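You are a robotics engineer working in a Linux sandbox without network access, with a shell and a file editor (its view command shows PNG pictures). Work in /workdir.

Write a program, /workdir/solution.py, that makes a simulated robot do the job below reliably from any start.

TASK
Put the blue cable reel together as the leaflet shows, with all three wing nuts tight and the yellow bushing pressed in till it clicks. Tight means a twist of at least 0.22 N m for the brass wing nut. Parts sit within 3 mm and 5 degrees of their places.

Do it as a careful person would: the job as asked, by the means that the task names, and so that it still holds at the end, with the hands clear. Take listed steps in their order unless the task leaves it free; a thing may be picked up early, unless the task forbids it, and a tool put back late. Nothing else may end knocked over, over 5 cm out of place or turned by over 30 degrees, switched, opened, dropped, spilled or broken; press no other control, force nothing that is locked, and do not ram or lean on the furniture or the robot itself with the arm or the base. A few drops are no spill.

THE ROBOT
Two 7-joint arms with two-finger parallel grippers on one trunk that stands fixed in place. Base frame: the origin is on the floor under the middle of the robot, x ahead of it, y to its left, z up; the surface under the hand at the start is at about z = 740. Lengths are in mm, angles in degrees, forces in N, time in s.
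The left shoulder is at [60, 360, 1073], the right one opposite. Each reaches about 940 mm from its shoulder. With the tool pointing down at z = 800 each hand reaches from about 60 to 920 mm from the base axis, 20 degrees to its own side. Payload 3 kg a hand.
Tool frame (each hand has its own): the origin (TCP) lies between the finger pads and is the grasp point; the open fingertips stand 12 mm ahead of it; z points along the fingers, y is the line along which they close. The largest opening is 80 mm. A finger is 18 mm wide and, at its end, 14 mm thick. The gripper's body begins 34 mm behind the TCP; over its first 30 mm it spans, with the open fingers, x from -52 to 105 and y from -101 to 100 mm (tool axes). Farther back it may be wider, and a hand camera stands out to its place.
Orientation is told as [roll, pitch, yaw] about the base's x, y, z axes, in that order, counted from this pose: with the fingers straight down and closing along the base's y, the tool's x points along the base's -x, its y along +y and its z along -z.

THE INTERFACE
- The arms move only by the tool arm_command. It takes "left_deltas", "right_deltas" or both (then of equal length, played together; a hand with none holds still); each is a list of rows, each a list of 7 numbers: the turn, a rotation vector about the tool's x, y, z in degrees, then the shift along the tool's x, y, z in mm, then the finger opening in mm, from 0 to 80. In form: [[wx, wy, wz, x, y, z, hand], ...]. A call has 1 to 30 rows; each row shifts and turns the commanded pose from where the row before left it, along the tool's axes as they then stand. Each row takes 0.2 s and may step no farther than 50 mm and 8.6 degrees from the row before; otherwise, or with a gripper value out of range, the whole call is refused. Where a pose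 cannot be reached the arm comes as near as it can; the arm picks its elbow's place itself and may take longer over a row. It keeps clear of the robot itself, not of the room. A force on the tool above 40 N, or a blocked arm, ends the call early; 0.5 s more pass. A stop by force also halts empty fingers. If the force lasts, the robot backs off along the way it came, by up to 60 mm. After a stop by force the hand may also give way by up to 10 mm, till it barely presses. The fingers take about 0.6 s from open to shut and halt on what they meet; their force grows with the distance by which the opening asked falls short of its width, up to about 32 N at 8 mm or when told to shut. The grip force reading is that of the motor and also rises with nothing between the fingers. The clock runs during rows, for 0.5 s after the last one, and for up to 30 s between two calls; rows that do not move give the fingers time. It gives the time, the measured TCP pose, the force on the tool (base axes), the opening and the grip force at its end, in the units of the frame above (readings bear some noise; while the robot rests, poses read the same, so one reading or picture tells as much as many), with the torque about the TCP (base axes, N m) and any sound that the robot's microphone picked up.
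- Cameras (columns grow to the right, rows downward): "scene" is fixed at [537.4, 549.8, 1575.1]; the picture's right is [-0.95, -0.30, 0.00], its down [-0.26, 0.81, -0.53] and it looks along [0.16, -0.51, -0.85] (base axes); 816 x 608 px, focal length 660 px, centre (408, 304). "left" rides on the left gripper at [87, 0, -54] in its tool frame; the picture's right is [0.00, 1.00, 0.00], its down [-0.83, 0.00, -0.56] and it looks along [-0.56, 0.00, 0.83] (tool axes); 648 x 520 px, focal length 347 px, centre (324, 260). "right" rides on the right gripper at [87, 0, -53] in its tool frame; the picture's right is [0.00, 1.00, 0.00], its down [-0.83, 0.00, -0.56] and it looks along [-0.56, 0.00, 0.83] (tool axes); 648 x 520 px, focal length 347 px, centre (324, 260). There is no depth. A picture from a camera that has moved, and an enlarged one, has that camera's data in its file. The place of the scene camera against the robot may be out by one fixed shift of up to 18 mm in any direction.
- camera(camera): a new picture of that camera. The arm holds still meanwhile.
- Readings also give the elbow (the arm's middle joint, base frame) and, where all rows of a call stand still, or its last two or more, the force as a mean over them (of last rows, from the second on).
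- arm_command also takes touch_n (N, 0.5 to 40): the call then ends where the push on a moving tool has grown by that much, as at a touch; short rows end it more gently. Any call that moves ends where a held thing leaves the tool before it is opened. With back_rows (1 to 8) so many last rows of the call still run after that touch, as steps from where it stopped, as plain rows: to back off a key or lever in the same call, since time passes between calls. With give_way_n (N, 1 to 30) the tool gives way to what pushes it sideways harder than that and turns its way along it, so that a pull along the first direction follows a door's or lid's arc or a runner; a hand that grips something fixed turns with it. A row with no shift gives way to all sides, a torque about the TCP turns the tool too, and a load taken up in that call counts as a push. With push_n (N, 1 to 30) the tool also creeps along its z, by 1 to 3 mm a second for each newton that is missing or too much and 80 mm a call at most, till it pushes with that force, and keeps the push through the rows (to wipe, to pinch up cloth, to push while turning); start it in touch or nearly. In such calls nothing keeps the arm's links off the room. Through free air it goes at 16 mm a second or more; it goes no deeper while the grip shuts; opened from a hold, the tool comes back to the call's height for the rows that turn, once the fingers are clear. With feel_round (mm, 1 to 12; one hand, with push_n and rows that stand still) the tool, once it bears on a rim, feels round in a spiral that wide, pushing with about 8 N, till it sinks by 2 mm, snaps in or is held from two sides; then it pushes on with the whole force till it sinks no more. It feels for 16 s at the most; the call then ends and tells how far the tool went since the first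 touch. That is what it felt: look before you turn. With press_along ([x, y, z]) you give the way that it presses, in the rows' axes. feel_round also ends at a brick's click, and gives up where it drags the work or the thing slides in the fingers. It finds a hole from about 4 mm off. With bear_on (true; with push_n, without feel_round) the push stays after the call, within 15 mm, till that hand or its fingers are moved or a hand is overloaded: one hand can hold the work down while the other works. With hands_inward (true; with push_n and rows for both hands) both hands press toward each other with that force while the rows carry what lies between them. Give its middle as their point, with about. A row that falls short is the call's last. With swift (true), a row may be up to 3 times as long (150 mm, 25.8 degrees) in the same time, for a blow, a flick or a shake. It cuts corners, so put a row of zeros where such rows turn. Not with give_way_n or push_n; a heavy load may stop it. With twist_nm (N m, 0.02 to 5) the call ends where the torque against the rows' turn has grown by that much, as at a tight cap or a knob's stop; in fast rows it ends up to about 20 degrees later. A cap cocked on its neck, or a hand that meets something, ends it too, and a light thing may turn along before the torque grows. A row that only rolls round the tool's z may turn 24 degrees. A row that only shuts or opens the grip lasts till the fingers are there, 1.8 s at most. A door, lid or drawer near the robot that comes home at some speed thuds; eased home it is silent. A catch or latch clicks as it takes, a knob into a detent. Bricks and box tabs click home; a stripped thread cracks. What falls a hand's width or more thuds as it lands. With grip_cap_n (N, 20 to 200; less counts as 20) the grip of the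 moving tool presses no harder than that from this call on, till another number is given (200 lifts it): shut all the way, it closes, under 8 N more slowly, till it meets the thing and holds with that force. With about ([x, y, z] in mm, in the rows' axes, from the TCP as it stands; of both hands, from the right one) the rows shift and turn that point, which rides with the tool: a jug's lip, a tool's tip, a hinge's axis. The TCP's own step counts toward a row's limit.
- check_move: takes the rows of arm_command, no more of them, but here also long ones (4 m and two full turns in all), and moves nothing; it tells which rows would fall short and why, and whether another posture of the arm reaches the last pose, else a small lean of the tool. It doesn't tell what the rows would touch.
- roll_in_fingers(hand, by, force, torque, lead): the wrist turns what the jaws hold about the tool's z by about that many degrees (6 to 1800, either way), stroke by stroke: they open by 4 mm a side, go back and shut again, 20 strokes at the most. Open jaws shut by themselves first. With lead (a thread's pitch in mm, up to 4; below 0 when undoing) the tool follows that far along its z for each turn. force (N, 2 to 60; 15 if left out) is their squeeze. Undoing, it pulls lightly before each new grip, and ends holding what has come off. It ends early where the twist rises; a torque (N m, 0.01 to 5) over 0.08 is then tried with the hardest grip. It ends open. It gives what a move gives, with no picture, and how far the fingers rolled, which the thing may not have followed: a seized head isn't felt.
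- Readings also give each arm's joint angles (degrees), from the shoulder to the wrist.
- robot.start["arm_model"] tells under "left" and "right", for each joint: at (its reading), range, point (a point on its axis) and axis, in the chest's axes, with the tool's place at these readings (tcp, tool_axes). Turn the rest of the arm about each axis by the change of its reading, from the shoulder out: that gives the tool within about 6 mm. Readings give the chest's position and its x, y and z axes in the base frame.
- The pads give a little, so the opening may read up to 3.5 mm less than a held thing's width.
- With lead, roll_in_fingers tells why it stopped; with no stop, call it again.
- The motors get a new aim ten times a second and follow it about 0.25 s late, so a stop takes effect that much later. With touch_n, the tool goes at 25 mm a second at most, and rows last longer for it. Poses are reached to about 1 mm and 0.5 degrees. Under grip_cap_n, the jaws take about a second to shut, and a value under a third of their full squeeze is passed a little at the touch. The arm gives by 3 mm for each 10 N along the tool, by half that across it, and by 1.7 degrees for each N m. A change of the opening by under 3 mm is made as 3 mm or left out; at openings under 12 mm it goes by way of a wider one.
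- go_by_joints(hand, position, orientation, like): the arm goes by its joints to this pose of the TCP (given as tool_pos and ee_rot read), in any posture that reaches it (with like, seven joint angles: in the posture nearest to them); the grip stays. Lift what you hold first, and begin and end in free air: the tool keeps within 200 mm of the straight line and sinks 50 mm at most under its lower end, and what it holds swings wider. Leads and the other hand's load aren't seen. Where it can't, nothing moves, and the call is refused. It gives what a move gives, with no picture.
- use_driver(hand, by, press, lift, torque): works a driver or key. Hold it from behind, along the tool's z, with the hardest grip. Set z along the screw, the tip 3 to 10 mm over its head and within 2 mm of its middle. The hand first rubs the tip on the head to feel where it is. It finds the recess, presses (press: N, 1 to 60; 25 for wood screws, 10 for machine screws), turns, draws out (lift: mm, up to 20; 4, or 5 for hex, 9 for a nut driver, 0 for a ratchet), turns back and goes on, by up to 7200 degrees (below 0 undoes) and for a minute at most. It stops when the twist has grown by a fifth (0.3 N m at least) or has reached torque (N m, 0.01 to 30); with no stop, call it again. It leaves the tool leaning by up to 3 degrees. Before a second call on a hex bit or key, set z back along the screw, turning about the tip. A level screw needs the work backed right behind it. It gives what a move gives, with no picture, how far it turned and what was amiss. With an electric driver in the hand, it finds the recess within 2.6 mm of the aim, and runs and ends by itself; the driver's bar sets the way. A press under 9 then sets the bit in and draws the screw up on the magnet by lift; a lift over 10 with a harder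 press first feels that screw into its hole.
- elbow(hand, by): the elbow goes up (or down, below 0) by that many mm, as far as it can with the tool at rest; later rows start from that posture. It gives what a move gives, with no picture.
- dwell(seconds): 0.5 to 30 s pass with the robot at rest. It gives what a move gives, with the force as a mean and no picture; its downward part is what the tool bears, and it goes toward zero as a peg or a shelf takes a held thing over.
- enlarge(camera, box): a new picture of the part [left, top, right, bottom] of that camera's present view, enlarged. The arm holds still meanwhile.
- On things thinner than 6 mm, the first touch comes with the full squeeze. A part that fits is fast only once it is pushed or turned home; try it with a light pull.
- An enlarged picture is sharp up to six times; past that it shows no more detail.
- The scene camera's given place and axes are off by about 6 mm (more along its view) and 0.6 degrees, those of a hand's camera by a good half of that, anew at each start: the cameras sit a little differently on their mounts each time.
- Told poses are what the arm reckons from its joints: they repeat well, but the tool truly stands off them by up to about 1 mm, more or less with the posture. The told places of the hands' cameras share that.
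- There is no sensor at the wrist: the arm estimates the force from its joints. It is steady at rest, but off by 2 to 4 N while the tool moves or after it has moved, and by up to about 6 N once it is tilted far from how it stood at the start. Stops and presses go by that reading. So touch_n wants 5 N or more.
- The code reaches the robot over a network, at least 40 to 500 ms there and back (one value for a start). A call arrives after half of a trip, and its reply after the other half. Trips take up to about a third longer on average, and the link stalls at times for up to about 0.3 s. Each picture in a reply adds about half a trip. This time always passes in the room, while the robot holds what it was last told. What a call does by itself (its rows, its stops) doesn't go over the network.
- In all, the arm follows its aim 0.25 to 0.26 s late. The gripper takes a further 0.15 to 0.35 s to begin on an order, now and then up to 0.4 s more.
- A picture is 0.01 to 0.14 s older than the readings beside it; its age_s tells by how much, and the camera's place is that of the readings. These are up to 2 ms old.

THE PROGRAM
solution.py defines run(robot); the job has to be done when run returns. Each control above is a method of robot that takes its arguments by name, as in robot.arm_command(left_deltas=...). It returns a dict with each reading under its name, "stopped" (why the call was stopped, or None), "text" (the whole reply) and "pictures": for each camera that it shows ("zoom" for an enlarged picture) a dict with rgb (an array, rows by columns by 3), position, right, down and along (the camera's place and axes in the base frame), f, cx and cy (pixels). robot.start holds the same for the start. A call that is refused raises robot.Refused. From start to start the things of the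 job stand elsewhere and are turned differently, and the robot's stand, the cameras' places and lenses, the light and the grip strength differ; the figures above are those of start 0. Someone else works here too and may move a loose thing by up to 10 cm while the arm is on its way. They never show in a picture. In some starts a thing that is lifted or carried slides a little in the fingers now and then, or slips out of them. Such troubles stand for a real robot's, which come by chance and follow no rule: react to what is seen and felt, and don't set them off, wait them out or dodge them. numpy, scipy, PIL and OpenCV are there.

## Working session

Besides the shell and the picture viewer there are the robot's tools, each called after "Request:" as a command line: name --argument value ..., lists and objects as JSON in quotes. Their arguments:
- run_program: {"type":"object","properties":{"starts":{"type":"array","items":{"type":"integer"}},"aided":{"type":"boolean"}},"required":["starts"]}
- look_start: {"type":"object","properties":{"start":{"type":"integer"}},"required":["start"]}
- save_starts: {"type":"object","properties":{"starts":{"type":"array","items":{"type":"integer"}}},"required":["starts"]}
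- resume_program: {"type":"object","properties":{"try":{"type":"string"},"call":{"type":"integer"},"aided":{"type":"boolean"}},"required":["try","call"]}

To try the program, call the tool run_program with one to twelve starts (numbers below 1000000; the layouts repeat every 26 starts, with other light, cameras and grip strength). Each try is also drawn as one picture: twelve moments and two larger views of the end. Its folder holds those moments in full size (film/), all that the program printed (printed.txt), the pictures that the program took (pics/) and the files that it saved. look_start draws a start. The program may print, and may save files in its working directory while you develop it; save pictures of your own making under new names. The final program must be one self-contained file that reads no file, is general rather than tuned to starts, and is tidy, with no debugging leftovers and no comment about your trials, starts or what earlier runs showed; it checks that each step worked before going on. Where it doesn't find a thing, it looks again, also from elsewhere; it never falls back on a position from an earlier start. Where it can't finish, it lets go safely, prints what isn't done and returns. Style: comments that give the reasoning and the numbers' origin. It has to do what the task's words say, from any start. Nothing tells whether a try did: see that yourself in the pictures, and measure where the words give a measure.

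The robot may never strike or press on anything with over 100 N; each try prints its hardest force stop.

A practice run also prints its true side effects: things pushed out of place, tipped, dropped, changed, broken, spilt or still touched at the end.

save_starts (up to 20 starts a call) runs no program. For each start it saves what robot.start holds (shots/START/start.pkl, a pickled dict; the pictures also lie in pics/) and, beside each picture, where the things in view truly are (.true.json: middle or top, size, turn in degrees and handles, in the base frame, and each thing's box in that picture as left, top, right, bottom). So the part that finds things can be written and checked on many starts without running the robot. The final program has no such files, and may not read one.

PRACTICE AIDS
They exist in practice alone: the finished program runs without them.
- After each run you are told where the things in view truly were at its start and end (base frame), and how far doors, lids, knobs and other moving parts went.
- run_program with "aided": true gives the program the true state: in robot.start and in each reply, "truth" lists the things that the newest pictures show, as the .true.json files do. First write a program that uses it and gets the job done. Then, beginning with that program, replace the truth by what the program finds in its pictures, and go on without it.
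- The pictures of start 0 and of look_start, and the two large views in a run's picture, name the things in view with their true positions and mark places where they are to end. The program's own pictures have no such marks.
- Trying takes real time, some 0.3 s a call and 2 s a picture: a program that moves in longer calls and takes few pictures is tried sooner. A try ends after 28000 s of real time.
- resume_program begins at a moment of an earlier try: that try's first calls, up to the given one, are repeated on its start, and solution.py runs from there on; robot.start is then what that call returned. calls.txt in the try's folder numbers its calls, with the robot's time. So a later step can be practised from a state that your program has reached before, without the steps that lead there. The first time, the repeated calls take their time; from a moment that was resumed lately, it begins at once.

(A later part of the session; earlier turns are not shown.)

Request:
run_program --starts '[105,107,109,111,116,130,131,132,133,134,135,136]' --aided true

```text
start 105: the program ran to its end; ended at 1360 s after 641 calls; force stops 0; side effects: none; picture: runs/059_start105/film.png
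truly, at the start (base frame, mm): lower reel flange middle [788.0, 23.0, 801.0], turned -102.0 degrees; barrel stave middle [720.0, 381.0, 795.0], turned -90.0 degrees; barrel stave middle [783.0, 381.0, 795.0], turned -90.0 degrees; barrel stave middle [846.0, 381.0, 795.0], turned -90.0 degrees; barrel stave middle [720.0, 277.0, 795.0], turned -90.0 degrees; barrel stave middle [783.0, 277.0, 795.0], turned -90.0 degrees; barrel stave middle [846.0, 277.0, 795.0], turned -90.0 degrees; axle tube middle [585.0, 104.0, 785.0], turned -72.0 degrees; upper reel flange middle [820.0, -291.0, 755.0], turned -90.0 degrees; axle bushing middle [654.0, -192.0, 751.0], turned -116.0 degrees; brass wing nut middle [568.0, 273.0, 749.0], turned -126.0 degrees; brass wing nut middle [590.0, 346.0, 749.0], turned -87.0 degrees; brass wing nut middle [556.0, -160.0, 749.0], turned -87.0 degrees; stave comb middle [785.0, 329.0, 752.0], turned -90.0 degrees
truly, at the end (base frame, mm): lower reel flange middle [704.0, 29.0, 801.0], turned -151.0 degrees; barrel stave middle [738.0, -29.0, 795.0], turned -150.0 degrees; barrel stave middle [670.0, -30.0, 795.0], turned 150.0 degrees; axle tube middle [704.0, 29.0, 802.0], turned -132.0 degrees; upper reel flange middle [704.0, 28.0, 851.0], turned -152.0 degrees; axle bushing middle [704.0, 28.0, 866.0], turned -85.0 degrees; brass wing nut middle [750.0, 2.0, 860.0], turned -147.0 degrees; brass wing nut middle [704.0, 83.0, 860.0], turned -145.0 degrees; brass wing nut middle [657.0, 3.0, 860.0], turned -146.0 degrees; stave comb middle [784.0, 329.0, 752.0], turned -90.0 degrees
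DROP 169 carry<bring [767.9 250.9 870.9]
astray 169 fit_stave the stave goes astray
astray 185 fit_stave the stave goes astray
astray 246 fit_stave the stave goes astray
The reel is together.

start 107: the program ran to its end; ended at 988 s after 549 calls; force stops 0; side effects: none; picture: runs/059_start107/film.png
truly, at the start (base frame, mm): lower reel flange middle [710.0, 10.0, 801.0], turned -108.0 degrees; barrel stave middle [732.0, 370.0, 795.0], turned -107.0 degrees; barrel stave middle [793.0, 352.0, 795.0], turned -107.0 degrees; barrel stave middle [853.0, 334.0, 795.0], turned -107.0 degrees; barrel stave middle [702.0, 271.0, 795.0], turned -107.0 degrees; barrel stave middle [762.0, 253.0, 795.0], turned -107.0 degrees; barrel stave middle [823.0, 234.0, 795.0], turned -107.0 degrees; axle tube middle [601.0, 231.0, 785.0], turned -94.0 degrees; upper reel flange middle [812.0, -316.0, 755.0], turned -83.0 degrees; axle bushing middle [576.0, -189.0, 751.0], turned -75.0 degrees; brass wing nut middle [567.0, 290.0, 749.0], turned -72.0 degrees; brass wing nut middle [593.0, 365.0, 749.0], turned -80.0 degrees; brass wing nut middle [610.0, -319.0, 749.0], turned -129.0 degrees; stave comb middle [779.0, 302.0, 752.0], turned -107.0 degrees
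truly, at the end (base frame, mm): lower reel flange middle [718.0, -5.0, 801.0], turned -151.0 degrees; barrel stave middle [753.0, 52.0, 795.0], turned -31.0 degrees; barrel stave middle [651.0, -5.0, 795.0], turned 90.0 degrees; barrel stave middle [684.0, 54.0, 795.0], turned 30.0 degrees; barrel stave middle [684.0, -63.0, 795.0], turned 150.0 degrees; barrel stave middle [751.0, -63.0, 795.0], turned -150.0 degrees; axle tube middle [719.0, -5.0, 802.0], turned -155.0 degrees; upper reel flange middle [719.0, -4.0, 851.0], turned -31.0 degrees; axle bushing middle [719.0, -4.0, 866.0], turned -76.0 degrees; brass wing nut middle [671.0, -31.0, 860.0], turned -147.0 degrees; brass wing nut middle [719.0, 49.0, 860.0], turned -146.0 degrees; brass wing nut middle [764.0, -33.0, 860.0], turned -145.0 degrees; stave comb middle [779.0, 302.0, 752.0], turned -107.0 degrees
astray 201 fit_upper_flange the upper flange goes astray
The reel is together.

start 109: the program ran to its end; ended at 989 s after 497 calls; force stops 0; side effects: none; picture: runs/059_start109/film.png
truly, at the start (base frame, mm): lower reel flange middle [729.0, 15.0, 801.0], turned -104.0 degrees; barrel stave middle [788.0, 400.0, 795.0], turned -124.0 degrees; barrel stave middle [840.0, 365.0, 795.0], turned -124.0 degrees; barrel stave middle [893.0, 329.0, 795.0], turned -124.0 degrees; barrel stave middle [730.0, 314.0, 795.0], turned -124.0 degrees; barrel stave middle [782.0, 278.0, 795.0], turned -124.0 degrees; barrel stave middle [834.0, 243.0, 795.0], turned -124.0 degrees; axle tube middle [597.0, 211.0, 785.0], turned -109.0 degrees; upper reel flange middle [798.0, -290.0, 755.0], turned -91.0 degrees; axle bushing middle [608.0, -175.0, 751.0], turned -80.0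 degrees; brass wing nut middle [576.0, 270.0, 749.0], turned -87.0 degrees; brass wing nut middle [570.0, 382.0, 749.0], turned -122.0 degrees; brass wing nut middle [573.0, -303.0, 749.0], turned -96.0 degrees; stave comb middle [812.0, 321.0, 752.0], turned -124.0 degrees
truly, at the end (base frame, mm): lower reel flange middle [689.0, 0.0, 801.0], turned -94.0 degrees; barrel stave middle [652.0, -56.0, 795.0], turned 147.0 degrees; barrel stave middle [720.0, -60.0, 795.0], turned -153.0 degrees; axle tube middle [689.0, 1.0, 802.0], turned -140.0 degrees; upper reel flange middle [689.0, 0.0, 851.0], turned -93.0 degrees; axle bushing middle [689.0, 0.0, 866.0], turned -53.0 degrees; brass wing nut middle [737.0, 24.0, 860.0], turned -147.0 degrees; brass wing nut middle [644.0, 30.0, 860.0], turned -145.0 degrees; brass wing nut middle [685.0, -54.0, 860.0], turned -146.0 degrees; stave comb middle [812.0, 321.0, 752.0], turned -124.0 degrees
DROP 62 bring<insert [713.1   5.8 864.5]
astray 62 fit_tube the axle tube goes astray
The reel is together.

start 111: the program ran to its end; ended at 977 s after 531 calls; force stops 0; side effects: none; picture: runs/059_start111/film.png
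truly, at the start (base frame, mm): lower reel flange middle [747.0, 7.0, 801.0], turned -86.0 degrees; barrel stave middle [734.0, 346.0, 795.0], turned -60.0 degrees; barrel stave middle [789.0, 377.0, 795.0], turned -60.0 degrees; barrel stave middle [844.0, 408.0, 795.0], turned -60.0 degrees; barrel stave middle [786.0, 255.0, 795.0], turned -60.0 degrees; barrel stave middle [841.0, 287.0, 795.0], turned -60.0 degrees; barrel stave middle [895.0, 318.0, 795.0], turned -60.0 degrees; axle tube middle [631.0, 178.0, 785.0], turned -69.0 degrees; upper reel flange middle [789.0, -327.0, 755.0], turned -88.0 degrees; axle bushing middle [617.0, -209.0, 751.0], turned -93.0 degrees; brass wing nut middle [580.0, 311.0, 749.0], turned -87.0 degrees; brass wing nut middle [586.0, 241.0, 749.0], turned -75.0 degrees; brass wing nut middle [585.0, -272.0, 749.0], turned -87.0 degrees; stave comb middle [816.0, 332.0, 752.0], turned -60.0 degrees
truly, at the end (base frame, mm): lower reel flange middle [708.0, -2.0, 801.0], turned -154.0 degrees; barrel stave middle [671.0, -57.0, 795.0], turned 146.0 degrees; barrel stave middle [738.0, -62.0, 795.0], turned -154.0 degrees; axle tube middle [708.0, -2.0, 802.0], turned -164.0 degrees; upper reel flange middle [708.0, -2.0, 851.0], turned -32.0 degrees; axle bushing middle [708.0, -2.0, 866.0], turned -73.0 degrees; brass wing nut middle [711.0, 52.0, 860.0], turned -145.0 degrees; brass wing nut middle [659.0, -26.0, 860.0], turned 103.0 degrees; brass wing nut middle [753.0, -32.0, 860.0], turned -144.0 degrees; stave comb middle [816.0, 332.0, 752.0], turned -60.0 degrees
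The reel is together.

start 116: the program ran to its end; ended at 2136 s after 943 calls; force stops 3, the hardest at 40 N; side effects: none; picture: runs/059_start116/film.png
truly, at the start (base frame, mm): lower reel flange middle [730.0, 21.0, 801.0], turned -103.0 degrees; barrel stave middle [686.0, 389.0, 795.0], turned -91.0 degrees; barrel stave middle [749.0, 388.0, 795.0], turned -91.0 degrees; barrel stave middle [812.0, 387.0, 795.0], turned -91.0 degrees; barrel stave middle [684.0, 285.0, 795.0], turned -91.0 degrees; barrel stave middle [747.0, 284.0, 795.0], turned -91.0 degrees; barrel stave middle [810.0, 283.0, 795.0], turned -91.0 degrees; axle tube middle [596.0, 228.0, 785.0], turned -102.0 degrees; upper reel flange middle [762.0, -345.0, 755.0], turned -91.0 degrees; axle bushing middle [707.0, -168.0, 751.0], turned -87.0 degrees; brass wing nut middle [668.0, 198.0, 749.0], turned -98.0 degrees; brass wing nut middle [568.0, 309.0, 749.0], turned -99.0 degrees; brass wing nut middle [573.0, -266.0, 749.0], turned -74.0 degrees; stave comb middle [749.0, 336.0, 752.0], turned -91.0 degrees
truly, at the end (base frame, mm): lower reel flange middle [720.0, -3.0, 801.0], turned -158.0 degrees; barrel stave middle [745.0, -65.0, 795.0], turned -158.0 degrees; barrel stave middle [787.0, -12.0, 795.0], turned -98.0 degrees; barrel stave middle [678.0, -55.0, 795.0], turned 141.0 degrees; axle tube middle [720.0, -3.0, 802.0], turned -169.0 degrees; upper reel flange middle [720.0, -2.0, 851.0], turned -38.0 degrees; axle bushing middle [720.0, -2.0, 866.0], turned -65.0 degrees; brass wing nut middle [670.0, -22.0, 860.0], turned 34.0 degrees; brass wing nut middle [728.0, 51.0, 860.0], turned -147.0 degrees; brass wing nut middle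 [762.0, -36.0, 860.0], turned -146.0 degrees; stave comb middle [744.0, 335.0, 752.0], turned -92.0 degrees
astray 221 fit_stave the stave goes astray
astray 314 fit_upper_flange the upper flange goes astray
astray 471 fit_nut the wing nut goes astray
stuck 583 fit_nut no way to grip the wing nut
stuck 691 fit_nut no way to grip the wing nut
astray 744 fit_nut the wing nut goes astray
The reel is together.

start 130: the program ran to its end; ended at 1467 s after 608 calls; force stops 0; side effects: none; picture: runs/059_start130/film.png
truly, at the start (base frame, mm): lower reel flange middle [765.0, 8.0, 801.0], turned -101.0 degrees; barrel stave middle [699.0, 344.0, 795.0], turned -73.0 degrees; barrel stave middle [759.0, 362.0, 795.0], turned -73.0 degrees; barrel stave middle [819.0, 380.0, 795.0], turned -73.0 degrees; barrel stave middle [729.0, 244.0, 795.0], turned -73.0 degrees; barrel stave middle [789.0, 262.0, 795.0], turned -73.0 degrees; barrel stave middle [849.0, 281.0, 795.0], turned -73.0 degrees; axle tube middle [620.0, 215.0, 785.0], turned -95.0 degrees; upper reel flange middle [829.0, -283.0, 755.0], turned -84.0 degrees; axle bushing middle [652.0, -250.0, 751.0], turned -75.0 degrees; brass wing nut middle [578.0, 243.0, 749.0], turned -91.0 degrees; brass wing nut middle [566.0, 371.0, 749.0], turned -105.0 degrees; brass wing nut middle [647.0, -346.0, 749.0], turned -108.0 degrees; stave comb middle [775.0, 312.0, 752.0], turned -73.0 degrees
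truly, at the end (base frame, mm): lower reel flange middle [717.0, -2.0, 801.0], turned -152.0 degrees; barrel stave middle [683.0, -60.0, 795.0], turned 149.0 degrees; barrel stave middle [750.0, -61.0, 795.0], turned -151.0 degrees; upper reel flange middle [718.0, -3.0, 851.0], turned -33.0 degrees; axle bushing middle [718.0, -3.0, 866.0], turned -46.0 degrees; brass wing nut middle [763.0, -31.0, 860.0], turned -147.0 degrees; brass wing nut middle [719.0, 52.0, 860.0], turned -147.0 degrees; brass wing nut middle [670.0, -28.0, 860.0], turned -148.0 degrees; stave comb middle [770.0, 320.0, 752.0], turned -77.0 degrees
DROP 84 carry<bring [776.7  72.9 870.3]
astray 84 fit_stave the stave goes astray
astray 210 fit_stave the stave goes astray
DROP 406 carry<bring [596.3 214.4 770.7]
astray 406 fit_nut the wing nut goes astray
DROP 499 carry<bring [603.7 215.2 811.5]
astray 499 fit_nut the wing nut goes astray
The reel is together.

start 131: the program ran to its end; ended at 1269 s after 531 calls; force stops 0; side effects: none; picture: runs/059_start131/film.png
truly, at the start (base frame, mm): lower reel flange middle [788.0, 23.0, 801.0], turned -102.0 degrees; barrel stave middle [721.0, 380.0, 795.0], turned -90.0 degrees; barrel stave middle [784.0, 380.0, 795.0], turned -90.0 degrees; barrel stave middle [847.0, 381.0, 795.0], turned -90.0 degrees; barrel stave middle [721.0, 276.0, 795.0], turned -90.0 degrees; barrel stave middle [784.0, 276.0, 795.0], turned -90.0 degrees; barrel stave middle [847.0, 277.0, 795.0], turned -90.0 degrees; axle tube middle [586.0, 104.0, 785.0], turned -72.0 degrees; upper reel flange middle [820.0, -292.0, 755.0], turned -90.0 degrees; axle bushing middle [654.0, -192.0, 751.0], turned -116.0 degrees; brass wing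 nut middle [568.0, 273.0, 749.0], turned -126.0 degrees; brass wing nut middle [590.0, 345.0, 749.0], turned -87.0 degrees; brass wing nut middle [556.0, -160.0, 749.0], turned -87.0 degrees
truly, at the end (base frame, mm): lower reel flange middle [690.0, 33.0, 801.0], turned -94.0 degrees; barrel stave middle [653.0, -23.0, 795.0], turned 147.0 degrees; barrel stave middle [623.0, 37.0, 796.0], turned 87.0 degrees; barrel stave middle [720.0, -28.0, 795.0], turned -153.0 degrees; axle tube middle [690.0, 33.0, 802.0], turned -76.0 degrees; upper reel flange middle [690.0, 33.0, 851.0], turned -92.0 degrees; axle bushing middle [654.0, -192.0, 751.0], turned -116.0 degrees; brass wing nut middle [700.0, 183.0, 749.0], turned -80.0 degrees; brass wing nut middle [686.0, -21.0, 860.0], turned -144.0 degrees; stave comb middle [785.0, 329.0, 752.0], turned -90.0 degrees
DROP 196 carry<bring [746.3 105.  870.7]
astray 196 fit_stave the stave goes astray
DROP 349 carry<bring [685.7 239.6 833.4]
astray 349 fit_nut the wing nut goes astray
DROP 431 carry<set_down [688.7 198.8 883.5]
astray 431 fit_nut the wing nut goes astray
astray 454 fit_nut the wing nut goes astray
astray 477 fit_nut the wing nut goes astray
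stuck 490 fit_nut no way to grip the wing nut
stuck 502 fit_nut no way to grip the wing nut
stuck 514 fit_nut no way to grip the wing nut
stuck 526 fit_nut no way to grip the wing nut
Stopped: no way to grip the wing nut. Not fitted: wing nut, wing nut, bushing.

start 132: the program ran to its end; ended at 1206 s after 564 calls; force stops 0; side effects: none; picture: runs/059_start132/film.png
truly, at the start (base frame, mm): lower reel flange middle [725.0, 18.0, 801.0], turned -98.0 degrees; barrel stave middle [733.0, 374.0, 795.0], turned -69.0 degrees; barrel stave middle [792.0, 396.0, 795.0], turned -69.0 degrees; barrel stave middle [851.0, 418.0, 795.0], turned -69.0 degrees; barrel stave middle [770.0, 277.0, 795.0], turned -69.0 degrees; barrel stave middle [829.0, 299.0, 795.0], turned -69.0 degrees; barrel stave middle [888.0, 321.0, 795.0], turned -69.0 degrees; axle tube middle [642.0, 225.0, 785.0], turned -107.0 degrees; upper reel flange middle [824.0, -306.0, 755.0], turned -80.0 degrees; axle bushing middle [600.0, -175.0, 751.0], turned -75.0 degrees; brass wing nut middle [653.0, 289.0, 749.0], turned -73.0 degrees; brass wing nut middle [599.0, 307.0, 749.0], turned -105.0 degrees; brass wing nut middle [644.0, -234.0, 749.0], turned -109.0 degrees
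truly, at the end (base frame, mm): lower reel flange middle [712.0, 5.0, 801.0], turned -154.0 degrees; barrel stave middle [645.0, 10.0, 795.0], turned 87.0 degrees; barrel stave middle [683.0, 66.0, 795.0], turned 27.0 degrees; barrel stave middle [742.0, -55.0, 795.0], turned -154.0 degrees; barrel stave middle [674.0, -50.0, 795.0], turned 146.0 degrees; axle tube middle [712.0, 5.0, 802.0], turned -171.0 degrees; upper reel flange middle [713.0, 5.0, 851.0], turned -34.0 degrees; axle bushing middle [714.0, 5.0, 866.0], turned -49.0 degrees; brass wing nut middle [664.0, -18.0, 860.0], turned -145.0 degrees; brass wing nut middle [716.0, 59.0, 860.0], turned -146.0 degrees; brass wing nut middle [757.0, -25.0, 860.0], turned -145.0 degrees; stave comb middle [812.0, 348.0, 752.0], turned -69.0 degrees
astray 359 fit_nut the wing nut goes astray
The reel is together.

start 133: the program ran to its end; ended at 1768 s after 789 calls; force stops 0; side effects: none; picture: runs/059_start133/film.png
truly, at the start (base frame, mm): lower reel flange middle [710.0, 9.0, 801.0], turned -108.0 degrees; barrel stave middle [732.0, 370.0, 795.0], turned -107.0 degrees; barrel stave middle [793.0, 352.0, 795.0], turned -107.0 degrees; barrel stave middle [853.0, 333.0, 795.0], turned -107.0 degrees; barrel stave middle [702.0, 271.0, 795.0], turned -107.0 degrees; barrel stave middle [762.0, 252.0, 795.0], turned -107.0 degrees; barrel stave middle [823.0, 234.0, 795.0], turned -107.0 degrees; axle tube middle [601.0, 231.0, 785.0], turned -94.0 degrees; upper reel flange middle [812.0, -316.0, 755.0], turned -83.0 degrees; axle bushing middle [576.0, -190.0, 751.0], turned -76.0 degrees; brass wing nut middle [567.0, 290.0, 749.0], turned -72.0 degrees; brass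 wing nut middle [593.0, 365.0, 749.0], turned -80.0 degrees; brass wing nut middle [609.0, -319.0, 749.0], turned -129.0 degrees
truly, at the end (base frame, mm): lower reel flange middle [699.0, 13.0, 801.0], turned 147.0 degrees; barrel stave middle [632.0, 18.0, 795.0], turned 87.0 degrees; barrel stave middle [663.0, -43.0, 795.0], turned 147.0 degrees; barrel stave middle [668.0, 73.0, 795.0], turned -152.0 degrees; barrel stave middle [735.0, 71.0, 795.0], turned -32.0 degrees; barrel stave middle [730.0, -47.0, 795.0], turned -153.0 degrees; axle tube middle [699.0, 13.0, 802.0], turned 139.0 degrees; upper reel flange middle [700.0, 14.0, 851.0], turned -93.0 degrees; axle bushing middle [700.0, 14.0, 866.0], turned -49.0 degrees; brass wing nut middle [747.0, 38.0, 860.0], turned -77.0 degrees; brass wing nut middle [654.0, 43.0, 860.0], turned -146.0 degrees; brass wing nut middle [697.0, -41.0, 860.0], turned -133.0 degrees; stave comb middle [773.0, 313.0, 752.0], turned -111.0 degrees
DROP 70 carry<bring [779.4  69.3 870.8]
astray 70 fit_stave the stave goes astray
DROP 113 carry<bring [723.9 194.6 869.6]
astray 113 fit_stave the stave goes astray
DROP 134 carry<bring [796.3 350.3 871.5]
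astray 134 fit_stave the stave goes astray
DROP 242 carry<set_down [636.1 205.6 796. ]
astray 242 fit_stave the stave goes astray
astray 280 fit_stave the stave goes astray
DROP 304 carry<bring [608.8  34.1 917.4]
astray 304 fit_stave the stave goes astray
stuck 427 fit_stave the left hand did not get to [685. 242. 788.] (out of reach)
DROP 451 carry<set_down [666.1 270.7 796.2]
astray 451 fit_stave the stave goes astray
astray 614 fit_nut the wing nut goes astray
The reel is together.

start 134: the program ran to its end; ended at 974 s after 482 calls; force stops 0; side effects: none; picture: runs/059_start134/film.png
truly, at the start (base frame, mm): lower reel flange middle [724.0, 18.0, 801.0], turned -106.0 degrees; barrel stave middle [723.0, 373.0, 795.0], turned -88.0 degrees; barrel stave middle [786.0, 376.0, 795.0], turned -88.0 degrees; barrel stave middle [849.0, 379.0, 795.0], turned -88.0 degrees; barrel stave middle [728.0, 269.0, 795.0], turned -88.0 degrees; barrel stave middle [791.0, 272.0, 795.0], turned -88.0 degrees; barrel stave middle [854.0, 275.0, 795.0], turned -88.0 degrees; axle tube middle [596.0, 207.0, 785.0], turned -86.0 degrees; upper reel flange middle [783.0, -286.0, 755.0], turned -89.0 degrees; axle bushing middle [594.0, -177.0, 751.0], turned -65.0 degrees; brass wing nut middle [645.0, 219.0, 749.0], turned -120.0 degrees; brass wing nut middle [638.0, 283.0, 749.0], turned -72.0 degrees; brass wing nut middle [622.0, -308.0, 749.0], turned -111.0 degrees
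truly, at the end (base frame, mm): lower reel flange middle [703.0, -11.0, 801.0], turned 150.0 degrees; barrel stave middle [669.0, 47.0, 795.0], turned 31.0 degrees; barrel stave middle [736.0, 48.0, 795.0], turned -30.0 degrees; barrel stave middle [737.0, -69.0, 795.0], turned -150.0 degrees; barrel stave middle [669.0, -69.0, 795.0], turned 150.0 degrees; barrel stave middle [636.0, -10.0, 795.0], turned 90.0 degrees; upper reel flange middle [704.0, -11.0, 851.0], turned -91.0 degrees; axle bushing middle [704.0, -11.0, 866.0], turned -66.0 degrees; brass wing nut middle [656.0, 17.0, 860.0], turned -155.0 degrees; brass wing nut middle [750.0, 16.0, 860.0], turned -145.0 degrees; brass wing nut middle [702.0, -65.0, 860.0], turned -145.0 degrees; stave comb middle [790.0, 324.0, 752.0], turned -88.0 degrees
The reel is together.

start 135: the program ran to its end; ended at 992 s after 462 calls; force stops 0; side effects: none; picture: runs/059_start135/film.png
truly, at the start (base frame, mm): lower reel flange middle [729.0, 15.0, 801.0], turned -104.0 degrees; barrel stave middle [788.0, 400.0, 795.0], turned -124.0 degrees; barrel stave middle [840.0, 365.0, 795.0], turned -124.0 degrees; barrel stave middle [893.0, 330.0, 795.0], turned -124.0 degrees; barrel stave middle [730.0, 314.0, 795.0], turned -124.0 degrees; barrel stave middle [782.0, 279.0, 795.0], turned -124.0 degrees; barrel stave middle [834.0, 244.0, 795.0], turned -124.0 degrees; axle tube middle [597.0, 212.0, 785.0], turned -109.0 degrees; upper reel flange middle [798.0, -289.0, 755.0], turned -91.0 degrees; axle bushing middle [608.0, -175.0, 751.0], turned -80.0 degrees; brass wing nut middle [576.0, 270.0, 749.0], turned -87.0 degrees; brass wing nut middle [570.0, 383.0, 749.0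], turned -122.0 degrees; brass wing nut middle [574.0, -303.0, 749.0], turned -96.0 degrees
truly, at the end (base frame, mm): lower reel flange middle [711.0, 3.0, 801.0], turned 153.0 degrees; barrel stave middle [741.0, 63.0, 795.0], turned -26.0 degrees; barrel stave middle [674.0, 59.0, 795.0], turned 34.0 degrees; barrel stave middle [681.0, -58.0, 795.0], turned 154.0 degrees; barrel stave middle [748.0, -53.0, 795.0], turned -146.0 degrees; upper reel flange middle [712.0, 2.0, 851.0], turned -87.0 degrees; axle bushing middle [712.0, 2.0, 866.0], turned -77.0 degrees; brass wing nut middle [663.0, 27.0, 860.0], turned -145.0 degrees; brass wing nut middle [756.0, 32.0, 860.0], turned -144.0 degrees; brass wing nut middle [714.0, -51.0, 860.0], turned -145.0 degrees; stave comb middle [812.0, 321.0, 752.0], turned -124.0 degrees
The reel is together.

start 136: the program ran to its end; ended at 1011 s after 561 calls; force stops 0; side effects: none; picture: runs/059_start136/film.png
truly, at the start (base frame, mm): lower reel flange middle [752.0, 43.0, 801.0], turned -90.0 degrees; barrel stave middle [724.0, 334.0, 795.0], turned -82.0 degrees; barrel stave middle [786.0, 343.0, 795.0], turned -82.0 degrees; barrel stave middle [849.0, 353.0, 795.0], turned -82.0 degrees; barrel stave middle [739.0, 231.0, 795.0], turned -82.0 degrees; barrel stave middle [802.0, 241.0, 795.0], turned -82.0 degrees; barrel stave middle [864.0, 250.0, 795.0], turned -82.0 degrees; axle tube middle [581.0, 97.0, 785.0], turned -104.0 degrees; upper reel flange middle [803.0, -218.0, 755.0], turned -91.0 degrees; axle bushing middle [617.0, -122.0, 751.0], turned -118.0 degrees; brass wing nut middle [660.0, 293.0, 749.0], turned -96.0 degrees; brass wing nut middle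 [626.0, 391.0, 749.0], turned -68.0 degrees; brass wing nut middle [587.0, -227.0, 749.0], turned -60.0 degrees
truly, at the end (base frame, mm): lower reel flange middle [673.0, 58.0, 801.0], turned -153.0 degrees; axle tube middle [673.0, 58.0, 802.0], turned -167.0 degrees; upper reel flange middle [674.0, 58.0, 851.0], turned -34.0 degrees; axle bushing middle [674.0, 58.0, 866.0], turned -92.0 degrees; brass wing nut middle [625.0, 33.0, 860.0], turned -148.0 degrees; brass wing nut middle [676.0, 112.0, 860.0], turned -145.0 degrees; brass wing nut middle [718.0, 29.0, 860.0], turned -174.0 degrees; stave comb middle [795.0, 292.0, 752.0], turned -82.0 degrees
astray 248 fit_nut the wing nut goes astray
The reel is together.
```

```bash
cd /workdir; for k in 111 133; do N=0 dev/sum.sh 059_start$k | grep -E "^twists|####"; done; grep -h STRAIGHTEN runs/059*/log.txt | cut -c1-150; echo; N=40 W=160 dev/sum.sh 059_start131 | grep -vE "heard: snap|^min shares|get_ready"
```

```text
#### /workdir/runs/059_start111/log.txt
twists 302:0.36/w13.9/y37 307:0.56/w14.2/y2 411:0.10/w15.2/y45 421:0.03/w12.9/y-24 427:0.42/w13.2/y72 495:0.44/w14.2/y-177
#### /workdir/runs/059_start133/log.txt
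twists 580:0.09/w16.1/y-24 591:0.50/w13.9/y100 596:-0.07/w13.0/y98 601:0.56/w13.6/y16 672:0.11/w15.5/y-134 682:0.18/w13.0/y155 688:0.44/w13.6/y-107 753:0.54/w13.9/y-176
   STRAIGHTEN left 287 [46.4, 24.2, -51.3, 119.8, 25.6, 47.2, 9.5] -> [-2.0, -19.8, -3.3, 144.6, -1.4, 55.0, -4.3]
   STRAIGHTEN right 640 [47.4, -26.1, -52.4, 146.6, -25.7, 53.0, 14.3] -> [-2.0, -19.7, -3.3, 144.5, -1.6, 55.1, -4.2]
   STRAIGHTEN right 30 [3.3, 59.1, 48.3, 58.2, -40.9, 77.8, -146.0] -> [-2.9, -19.7, -2.4, 144.4, -0.9, 55.2, -4.7]
   STRAIGHTEN right 517 [62.8, 44.2, -45.8, 81.2, 32.7, 68.5, 13.2] -> [-2.0, -19.7, -3.4, 144.4, -1.4, 55.3, -4.3]
   STRAIGHTEN right 232 [-26.1, 53.6, 47.5, 74.0, -39.6, 69.2, -66.2] -> [-2.2, -19.7, -3.2, 144.4, -1.1, 55.2, -4.6]
   STRAIGHTEN right 333 [41.3, -23.3, -46.6, 147.0, -21.4, 51.3, 11.0] -> [-2.0, -19.7, -3.4, 144.5, -1.4, 55.1, -4.3]
   STRAIGHTEN left 337 [73.9, 44.7, -56.1, 88.7, 38.9, 67.9, 10.2] -> [-1.6, -19.7, -3.8, 144.5, -1.5, 55.1, -4.6]
   STRAIGHTEN right 232 [-1.9, 53.0, 46.7, 74.6, -38.7, 68.2, -12.8] -> [-2.6, -19.8, -2.8, 144.6, -1.0, 55.0, -4.6]
   STRAIGHTEN left 436 [66.6, 43.9, -48.7, 84.1, 33.9, 67.6, 13.2] -> [-1.9, -19.7, -3.3, 144.5, -1.6, 55.2, -3.9]
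   STRAIGHTEN right 43 [2.0, 58.6, 48.3, 59.0, -40.8, 77.3, -146.9] -> [-2.2, -19.7, -3.2, 144.5, -1.2, 55.1, -4.8]
   STRAIGHTEN left 306 [41.1, -23.0, -46.3, 146.9, -21.2, 51.4, 10.7] -> [-2.0, -19.7, -3.4, 144.5, -1.2, 55.2, -4.7]
   STRAIGHTEN left 579 [-29.7, 28.2, 46.0, 105.4, -23.9, 56.8, -83.6] -> [-2.5, -19.8, -2.9, 144.5, -1.1, 55.3, -4.4]
   STRAIGHTEN right 942 [42.2, -23.1, -47.4, 146.7, -21.7, 51.5, 10.9] -> [-1.8, -19.7, -3.6, 144.5, -1.2, 55.1, -4.5]
   STRAIGHTEN right 43 [3.6, 57.6, 45.2, 58.8, -38.0, 76.7, -148.1] -> [-2.4, -19.7, -2.9, 144.4, -1.2, 55.4, -4.5]
   STRAIGHTEN left 254 [-69.4, 37.0, 52.9, 103.8, -162.8, -32.9, 117.7] -> [-2.4, -19.7, -2.9, 144.4, -0.9, 55.3, -4.6]
   STRAIGHTEN left 487 [64.1, 45.1, -47.1, 80.9, 33.5, 68.8, 13.5] -> [-2.3, -19.8, -3.1, 144.6, -1.1, 55.0, -4.6]
   STRAIGHTEN left 18 [-1.7, 59.1, 49.3, 58.9, -41.9, 77.6, -150.1] -> [-3.2, -19.7, -2.3, 144.5, -0.9, 55.1, -4.8]
   STRAIGHTEN right 45 [3.7, 58.5, 47.6, 58.7, -40.2, 77.3, -146.1] -> [-2.8, -19.6, -2.6, 144.3, -1.0, 55.4, -4.7]
   STRAIGHTEN left 231 [43.3, -23.9, -48.5, 146.8, -22.5, 52.0, 12.2] -> [-1.9, -19.8, -3.4, 144.6, -1.5, 55.0, -4.5]
   STRAIGHTEN left 385 [65.9, 16.7, -55.0, 121.5, 17.5, 50.2, 40.6] -> [-2.1, -19.9, -3.3, 144.7, -1.3, 54.9, -4.1]
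   STRAIGHTEN left 529 [43.2, -24.2, -48.5, 146.7, -22.6, 52.2, 11.8] -> [-2.3, -19.7, -3.2, 144.5, -1.1, 55.2, -4.7]
   STRAIGHTEN left 18 [-0.1, 60.5, 52.0, 58.1, -44.4, 78.8, -147.1] -> [-2.5, -19.5, -2.9, 144.3, -1.0, 55.4, -4.7]
   STRAIGHTEN right 45 [3.5, 58.1, 46.6, 58.9, -39.4, 76.8, -146.9] -> [-2.7, -19.8, -2.6, 144.6, -1.2, 55.1, -4.4]
   STRAIGHTEN left 211 [40.5, -22.7, -45.9, 146.9, -21.1, 51.1, 10.3] -> [-2.1, -19.7, -3.2, 144.5, -1.6, 55.2, -4.0]
   STRAIGHTEN left 402 [-13.8, 43.3, 51.4, 87.5, -35.8, 66.6, -140.5] -> [-2.0, -19.8, -3.3, 144.5, -1.2, 54.9, -4.5]
   STRAIGHTEN left 18 [2.3, 59.1, 48.5, 58.1, -41.1, 78.0, -147.1] -> [-2.6, -19.8, -2.8, 144.5, -1.1, 55.0, -4.7]
   STRAIGHTEN left 247 [47.5, 28.4, -36.7, 99.3, -163.6, -32.7, 77.0] -> [-1.0, -19.6, -4.3, 144.4, -1.4, 55.3, -4.5]
   STRAIGHTEN left 336 [70.0, 13.2, -48.3, 137.9, 6.2, 15.2, 17.6] -> [-2.3, -19.7, -3.1, 144.4, -1.4, 55.4, -4.3]
   STRAIGHTEN right 392 [-23.3, 30.3, 60.9, 111.3, -31.6, 57.1, 17.3] -> [-2.9, -19.7, -2.5, 144.5, -1.1, 55.1, -4.6]
   STRAIGHTEN left 18 [1.5, 58.1, 46.4, 59.0, -39.1, 76.7, -149.0] -> [-3.4, -19.7, -2.0, 144.5, -0.9, 55.2, -4.7]
   STRAIGHTEN right 45 [2.8, 58.3, 47.1, 58.8, -39.8, 77.2, -147.2] -> [-2.1, -19.8, -3.3, 144.6, -1.3, 55.1, -4.5]
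   STRAIGHTEN left 313 [71.3, 46.7, -54.3, 84.1, 39.1, 69.4, 11.7] -> [-1.8, -19.6, -3.6, 144.4, -1.2, 55.2, -4.4]
   STRAIGHTEN right 481 [44.3, -24.3, -49.5, 146.7, -23.1, 52.0, 12.3] -> [-2.1, -19.7, -3.1, 144.5, -1.5, 55.2, -4.2]
   STRAIGHTEN left 18 [0.6, 58.8, 48.6, 59.1, -41.3, 77.3, -148.3] -> [-2.5, -19.7, -2.9, 144.3, -1.1, 55.4, -4.7]
   STRAIGHTEN right 213 [-23.9, 53.9, 45.4, 71.8, -37.9, 69.3, -36.8] -> [-3.3, -19.7, -2.2, 144.6, -0.8, 55.1, -5.0]
   STRAIGHTEN left 299 [69.9, 47.5, -55.0, 83.2, 39.7, 70.2, 10.0] -> [-1.9, -19.8, -3.5, 144.5, -1.4, 55.2, -4.4]
   STRAIGHTEN right 432 [67.4, 46.1, -51.0, 82.4, 36.3, 69.2, 12.1] -> [-2.2, -19.8, -3.2, 144.5, -1.2, 55.1, -4.6]
   STRAIGHTEN left 18 [-3.8, 60.4, 52.3, 58.7, -44.5, 78.4, -150.2] -> [-2.7, -19.6, -2.7, 144.4, -1.1, 55.2, -4.6]
   STRAIGHTEN right 45 [5.5, 57.4, 45.1, 59.3, -37.9, 76.3, -145.8] -> [-2.1, -19.7, -3.3, 144.5, -1.3, 55.1, -4.6]
   STRAIGHTEN left 217 [50.4, -27.9, -55.2, 146.2, -28.3, 54.1, 16.2] -> [-2.0, -19.6, -3.4, 144.4, -1.3, 55.3, -4.4]
   STRAIGHTEN right 529 [71.2, 44.8, -48.5, 82.4, 34.4, 68.7, 18.3] -> [-2.1, -19.7, -3.3, 144.4, -1.5, 55.2, -4.4]

#### /workdir/runs/059_start131/log.txt
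   STRAIGHTEN left 18 [-1.7, 59.1, 49.3, 58.9, -41.9, 77.6, -150.1] -> [-3.2, -19.7, -2.3, 144.5, -0.9, 55.1, -4.8]
   STRAIGHTEN right 45 [3.7, 58.5, 47.6, 58.7, -40.2, 77.3, -146.1] -> [-2.8, -19.6, -2.6, 144.3, -1.0, 55.4, -4.7]
!! ASTRAY fit_stave the stave goes astray [745.8 105.2 779.2] y57.3 t0.2 line ['fit_stave', 'insert', 'bring', 'carry', 'go', 'move']
    FOUND stave [750.9 118.  748. ] y54.7 t0.0 z2 1.00 xup 0.00 ERR [-0.3 -0.2  0.5] y-0.3 truetilt 0
   STRAIGHTEN left 231 [43.3, -23.9, -48.5, 146.8, -22.5, 52.0, 12.2] -> [-1.9, -19.8, -3.4, 144.6, -1.5, 55.0, -4.5]
!! ASTRAY fit_nut the wing nut goes astray [685.7 239.8 817.9] y114.3 t0.2 line ['fit_nut', 'start_nut', 'bring', 'carry', 'go', 'move']
    FOUND wing nut [656.9 233.8 750.4] y120.0 t61.0 z2 -0.48 xup 0.00 ERR [-0.3 -0.4 -0.2] y-0.0 truetilt 119
364 l drag_free<stand_free [651.8 232.  930.2] y-59.7 l0.2 m0.02 w 13.9 g 0.0 q7 38,21,-27,114,13,47,-56 t757 r1246 
365 l drag_free<stand_free [651.5 231.8 779.3] y-59.7 l0.1 m0.32 w 13.9 g 0.1 q7 32,38,-19,112,23,32,-63 t759 r1247 
366 l drag_free<stand_free [652.1 232.  759.5] y-60.1 l0.2 m0.27 w 13.9 g 0.0 q7 31,41,-18,111,24,30,-64 t761 r1248 
367 l drag_free<stand_free [639.1 265.4 754.4] y-60.1 l0.2 m0.21 w 13.9 g 0.1 q7 28,39,-17,115,25,28,-67 t763 r1250 
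368 l drag_free<stand_free [638.5 264.1 929.4] y-60.1 l0.1 m0.08 w 13.9 g 0.0 q7 34,18,-26,118,11,45,-58 t764 r1251 
    FOUND wing nut [652.1 235.7 750.3] y-55.1 t61.0 z2 -0.48 xup 0.00 ERR [-0.8 -0.1 -0.3] y0.9 truetilt 119
378 l drag_free<stand_free [647.3 231.7 930.6] y-59.8 l0.3 m0.09 w 14.1 g 0.0 q7 44,22,-33,115,16,47,-58 t795 r1281 
379 l drag_free<stand_free [647.4 232.5 781.4] y-60.0 l0.1 m0.17 w 14.1 g 0.2 q7 37,39,-24,113,28,33,-66 t797 r1282 
380 l drag_free<stand_free [647.5 231.5 760.8] y-60.0 l0.1 m0.12 w 14.1 g 0.1 q7 37,42,-23,112,30,31,-68 t799 r1283 
381 l drag_free<stand_free [647.5 266.7 756.7] y-60.0 l0.2 m0.19 w 14.3 g 0.6 q7 33,41,-23,113,31,30,-71 t801 r1285 
382 l drag_free<stand_free [647.3 265.6 929.1] y-60.0 l0.1 m0.08 w 14.1 g 0.1 q7 42,21,-34,116,16,46,-62 t802 r1287 
   STRAIGHTEN left 385 [65.9, 16.7, -55.0, 121.5, 17.5, 50.2, 40.6] -> [-2.1, -19.9, -3.3, 144.7, -1.3, 54.9, -4.1]
    FOUND wing nut [655.8 244.9 749.2] y-73.7 t84.5 z2 -0.10 xup 0.36 ERR [-1.2 -0.1  1.3] y-1.7 truetilt 90
395 l drag_free<stand_free [649.8 242.5 930.7] y-60.1 l0.1 m0.13 w 14.3 g 0.1 q7 1,19,10,115,-4,46,-45 t837 r1318 
396 l drag_free<stand_free [650.1 242.4 780.5] y-60.2 l0.1 m0.24 w 14.3 g 0.0 q7 3,36,7,114,-8,30,-43 t838 r1319 
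397 l drag_free<stand_free [650.4 242.7 766.2] y-60.2 l0.1 m0.16 w 14.3 g 0.2 q7 3,38,7,113,-9,28,-43 t841 r1320 stopped in row 7 (left hand): touch
398 l drag_free<stand_free [649.4 277.8 754.9] y-60.2 l0.1 m0.13 w 14.3 g 0.1 q7 0,38,7,114,-9,26,-46 t842 r1321 
399 l drag_free<stand_free [649.2 277.7 929.8] y-60.2 l0.2 m0.24 w 14.3 g 0.2 q7 -2,18,11,116,-4,45,-49 t844 r1322 
    FOUND wing nut [654.7 245.1 748.4] y-76.0 t85.5 z2 -0.08 xup 0.28 ERR [-0.4 -0.4  0.6] y1.0 truetilt 90
409 l drag_free<stand_free [648.8 243.3 929.9] y-60.0 l0.1 m0.13 w 13.9 g 0.0 q7 5,18,5,115,-2,45,-47 t872 r1346 
410 l drag_free<stand_free [648.6 243.  780.3] y-60.1 l0.2 m0.22 w 13.9 g 0.1 q7 8,35,2,114,-3,29,-46 t873 r1347 
411 l drag_free<stand_free [649.  243.9 765.9] y-60.1 l0.1 m0.14 w 13.9 g 0.0 q7 8,37,2,114,-3,28,-46 t875 r1348 stopped in row 7 (left hand): touch
412 l drag_free<stand_free [648.8 279.2 753.3] y-60.1 l0.2 m0.07 w 13.9 g 0.1 q7 4,38,2,114,-3,26,-49 t877 r1349 
413 l drag_free<stand_free [647.6 277.9 929.7] y-60.1 l0.1 m0.19 w 13.9 g 0.0 q7 3,17,4,117,-1,45,-50 t879 r1350 
    FOUND wing nut [665.1 257.1 740. ] y118.0 t0.0 z2 1.00 xup 0.00 ERR [0.1 0.1 0.5] y-0.0 truetilt 0
431 l carry<set_down [688.7 198.8 883.5] y-60.2 l20.6 m0.09 w 0.0 g 23.3 q7 22,38,-5,88,-11,68,-36 t918 r1381 heard: thud stopped in row 28 (left hand): the hel
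!! ASTRAY fit_nut the wing nut goes astray [688.2 199.6 865.9] y29.8 t0.1 line ['fit_nut', 'take', 'stand_free', 'set_down', 'carry', 'go', 'move']
    FOUND wing nut [687.3 201.9 740. ] y-148.8 t0.0 z2 1.00 xup -0.00 ERR [-0.7 -0.1  0.5] y0.2 truetilt 0
!! ASTRAY fit_nut the wing nut goes astray [687.4 201.  740. ] y-142.1 t0.0 line ['fit_nut', 'take', 'stand_free', 'grip']
    FOUND wing nut [693.6 204.8 740. ] y36.0 t0.0 z2 1.00 xup 0.00 ERR [-0.4 -0.2  0.5] y1.0 truetilt 0
!! ASTRAY fit_nut the wing nut goes astray [694.1 204.  740. ] y30.5 t0.0 line ['fit_nut', 'take', 'stand_free', 'grip']
    FOUND wing nut [700.  182.5 740. ] y100.0 t0.0 z2 1.00 xup 0.00 ERR [-0.  -0.5  0.5] y0.0 truetilt 0
!! STUCK fit_nut no way to grip the wing nut line ['fit_nut', 'take', 'stand_free', 'drag_free']
l:ube:0:0 l:ave:0:0 l:ave:0:0 l:ave:0:0 l:ave:0:0 l:ave:0:0 l:ave:0:0 l:ave:0:0 r:nge:0:0 r:nut:0:0 l:nut:0:0 l:nut:86:21 l:nut:141:21 l:nut:141:21 
twists 320:0.09/w13.4/y-24 331:0.66/w14.3/y3
```

```bash
cd /workdir && grep -E "HOLD|FOUND|ASTRAY|STATE|FORCED|STUCK|force on the tool|drag_free<" runs/059_start116/log.txt | sed -n 16,80p | sed 's/ q7.* r[0-9]\+//' | cut -c1-170
```

```text
== STATE 259 fit_stave
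    HOLD left stave cost 0 w7 lean 0 -> 0 [754.   59.9 748. ] y58.0 t0.0
== STATE 281 fit_stave
    HOLD left stave cost 0 w7 lean 0 -> 0 [754.5  59.2 748. ] y57.8 t0.0
FORCED -18.114418629856893 [-0. -0.  0.]
== STATE 303 fit_stave
    HOLD right upper flange cost 0 w45 lean 0 -> 0 [718.9  -1.3 836. ] y71.3 t0.0
!! ASTRAY fit_upper_flange the upper flange goes astray [ 762.8 -345.1  740. ] y29.3 t0.0 line ['fit_upper_flange', 'take', 'grip']
== STATE 314 astray 0
    FOUND upper flange [ 670.4 -379.4  740. ] y29.1 t0.0 z2 1.00 xup 0.00 ERR [-0.6  0.6  0.5] y0.1 truetilt 0
== STATE 325 recover
    HOLD right upper flange cost 0 w45 lean 0 -> 0 [718.9  -1.7 836. ] y71.3 t0.0
== STATE 362 fit_upper_flange
    HOLD right wing nut cost 0 w14 lean 0 -> 0 [763.4 -28.4 851. ] y-169.0 t0.0
== STATE 427 fit_nut
    HOLD right wing nut cost 183 w33 lean 38 -> 38 [ 602.  -240.   742.9] y-30.0 t0.0
!! ASTRAY fit_nut the wing nut goes astray [667.1 197.9 740. ] y82.0 t0.0 line ['fit_nut', 'take', 'stand_free', 'grip']
== STATE 471 astray 0
    FOUND wing nut [728.2 220.6 750.3] y-64.2 t61.0 z2 -0.48 xup 0.00 ERR [-1.3  0.  -0.3] y1.8 truetilt 119
== STATE 484 recover
490 l drag_free<stand_free [723.1 217.1 929.6] y-59.9 l0.1 f [ 1.  -0.9 -3. ] m-0.01 w 13.9 g 0.0 
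491 l drag_free<stand_free [723.5 218.1 781. ] y-59.8 l0.1 f [ 0.1  0.1 -1.9] m0.19 w 13.9 g 0.1 
492 l drag_free<stand_free [723.3 217.4 761.8] y-59.8 l0.1 f [ 0.8 -1.5 -1.8] m0.20 w 13.9 g 0.0 
493 l drag_free<stand_free [616.5 216.4 752.1] y-59.7 l0.5 f [ 9.1 -2.6  5.2] m-0.03 w 13.3 g 0.1 
494 l drag_free<stand_free [614.2 217.5 924.3] y-60.2 l0.3 f [-2.1 -0.8 -5.2] m-0.02 w 13.9 g 0.1 
    FOUND wing nut [697.8 199.9 747.4] y-59.5 t86.4 z2 0.06 xup -0.37 ERR [-0.2 -0.1  1. ] y-0.5 truetilt 90
506 l drag_free<stand_free [693.  195.3 929. ] y-60.0 l0.1 f [ 1.9 -0.6 -2.1] m-0.05 w 13.9 g 0.1 
507 l drag_free<stand_free [692.3 196.4 780.4] y-60.0 l0.1 f [ 0.2 -1.6 -1.8] m0.00 w 13.9 g 0.0 
508 l drag_free<stand_free [693.5 195.7 760. ] y-60.0 l0.1 f [ 0.3  0.5 -1.4] m0.01 w 13.9 g 0.1 
509 l drag_free<stand_free [680.3 190.2 758.6] y-60.0 l0.7 f [-0.7 -1.2 -2.3] m-0.05 w 13.9 g 0.1 stops so far: 1, the hardest at 40 N stopped in row 5 (left hand): the f
510 l drag_free<stand_free [680.9 190.4 928.9] y-59.9 l0.4 f [ 0.  -0.5 -1.6] m-0.12 w 13.9 g 0.2 stops so far: 1, the hardest at 40 N
    FOUND wing nut [680.8 195.2 750.4] y120.0 t61.0 z2 -0.48 xup 0.00 ERR [-0.4  0.  -0.2] y-0.0 truetilt 119
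521 l drag_free<stand_free [675.6 192.7 929.8] y-59.9 l0.1 f [ 1.   2.8 -3.8] m-0.20 w 13.9 g 0.1 stops so far: 1, the hardest at 40 N
522 l drag_free<stand_free [675.6 193.1 779.9] y-59.9 l0.1 f [ 0.  -0.9 -2.6] m-0.09 w 13.9 g 0.1 stops so far: 1, the hardest at 40 N
523 l drag_free<stand_free [675.1 193.2 759.8] y-59.9 l0.1 f [ 2.4 -1.8 -1.6] m-0.02 w 13.9 g 0.0 stops so far: 1, the hardest at 40 N
524 l drag_free<stand_free [614.9 217.1 752.1] y-59.7 l0.3 f [ 7.4 -7.3  4.8] m0.00 w 13.6 g 0.1 stops so far: 1, the hardest at 40 N
525 l drag_free<stand_free [612.4 220.2 923.9] y-59.8 l0.0 f [-0.1 -2.2 -1.4] m-0.18 w 13.9 g 0.0 stops so far: 1, the hardest at 40 N
    FOUND wing nut [661.1 190.6 747.5] y-62.6 t87.0 z2 0.05 xup -0.37 ERR [-1.3  0.1  1. ] y-0.6 truetilt 90
537 l drag_free<stand_free [655.9 186.6 929.2] y-60.2 l0.2 f [-0.3 -0.3 -2.3] m0.02 w 13.6 g 0.0 stops so far: 1, the hardest at 40 N
538 l drag_free<stand_free [655.1 187.5 780.1] y-60.1 l0.1 f [ 1.3 -1.  -3.8] m-0.06 w 13.6 g 0.1 stops so far: 1, the hardest at 40 N
539 l drag_free<stand_free [656.7 186.8 760.3] y-60.1 l0.1 f [-1.5 -1.4 -0.4] m0.03 w 13.6 g 0.1 stops so far: 1, the hardest at 40 N
540 l drag_free<stand_free [669.8 186.7 759.1] y-60.1 l0.1 f [-1.8 -0.9 -1.9] m-0.21 w 13.6 g 0.2 stops so far: 2, the hardest at 40 N stopped in row 4 (left hand): the f
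541 l drag_free<stand_free [669.6 187.  929.2] y-60.1 l0.1 f [ 1.2 -0.2 -2.5] m-0.02 w 13.6 g 0.1 stops so far: 2, the hardest at 40 N
    FOUND wing nut [667.8 192.2 747.6] y-60.5 t88.5 z2 0.03 xup -0.38 ERR [-0.5 -0.5  0.9] y-1.5 truetilt 90
552 l drag_free<stand_free [662.6 187.7 929.8] y-59.8 l0.1 f [-0.3 -0.5 -1.5] m-0.09 w 13.9 g 0.1 stops so far: 2, the hardest at 40 N
553 l drag_free<stand_free [661.8 188.5 780.1] y-60.2 l0.0 f [ 1.2  0.  -3.9] m0.02 w 13.9 g 0.1 stops so far: 2, the hardest at 40 N
554 l drag_free<stand_free [663.5 187.9 760. ] y-60.2 l0.0 f [ 0.6 -0.3 -2.8] m0.12 w 13.9 g 0.1 stops so far: 2, the hardest at 40 N
555 l drag_free<stand_free [698.3 188.9 758.5] y-60.1 l0.2 f [-3.2 -1.8  3.9] m0.01 w 14.3 g 1.3 stops so far: 2, the hardest at 40 N
556 l drag_free<stand_free [698.3 189.2 927.3] y-60.1 l0.0 f [ 2.2  0.4 -2.6] m-0.04 w 13.9 g 0.0 stops so far: 2, the hardest at 40 N
    FOUND wing nut [693.9 198.2 748.4] y-52.9 t88.6 z2 -0.02 xup -0.38 ERR [-1.7  0.5  1.2] y3.1 truetilt 90
567 l drag_free<stand_free [689.2 193.9 928.5] y-59.9 l0.2 f [ 0.2 -1.4 -2.2] m0.02 w 13.6 g 0.0 stops so far: 2, the hardest at 40 N
568 l drag_free<stand_free [689.  194.  781.2] y-59.9 l0.2 f [ 0.1 -1.2 -2. ] m0.15 w 13.6 g 0.1 stops so far: 2, the hardest at 40 N
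569 l drag_free<stand_free [689.  193.6 761. ] y-59.9 l0.2 f [ 0.7 -1.1 -1.2] m0.10 w 13.6 g 0.2 stops so far: 2, the hardest at 40 N
570 l drag_free<stand_free [659.2 181.7 758.2] y-59.8 l0.3 f [3.9 1.7 6. ] m-0.01 w 13.9 g 2.3 stops so far: 2, the hardest at 40 N
571 l drag_free<stand_free [656.8 181.5 923.6] y-59.9 l0.1 f [ 0.7  0.8 -4.8] m0.04 w 13.6 g 0.0 stops so far: 2, the hardest at 40 N
    FOUND wing nut [662.9 183.2 750.4] y119.2 t61.0 z2 -0.48 xup 0.00 ERR [-0.3 -0.8 -0.2] y-0.8 truetilt 119
!! STUCK fit_nut no way to grip the wing nut line ['fit_nut', 'take']
== STATE 583 stuck
    FOUND wing nut [663.  183.  750.4] y120.1 t61.0 z2 -0.48 xup 0.00 ERR [-0.2 -1.2 -0.2] y0.1 truetilt 119
== STATE 593 recover
599 l drag_free<stand_free [659.1 181.7 930.4] y-60.1 l0.1 f [ 0.7 -2.2 -3.4] m-0.03 w 13.6 g 0.0 stops so far: 2, the hardest at 40 N
600 l drag_free<stand_free [657.8 181.3 780. ] y-60.1 l0.1 f [-0.2 -0.8 -2.1] m-0.04 w 13.6 g 0.0 stops so far: 2, the hardest at 40 N
601 l drag_free<stand_free [658.5 180.2 759.7] y-60.1 l0.1 f [1.4 1.  0. ] m0.01 w 13.6 g 0.2 stops so far: 2, the hardest at 40 N
602 l drag_free<stand_free [611.8 226.2 752.3] y-59.9 l0.3 f [ 4.5 -8.6  6.3] m0.15 w 13.9 g 0.1 stops so far: 2, the hardest at 40 N
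603 l drag_free<stand_free [611.4 227.9 924.1] y-59.9 l0.3 f [ 0.7 -0.4 -2.2] m-0.03 w 13.6 g 0.1 stops so far: 2, the hardest at 40 N
```

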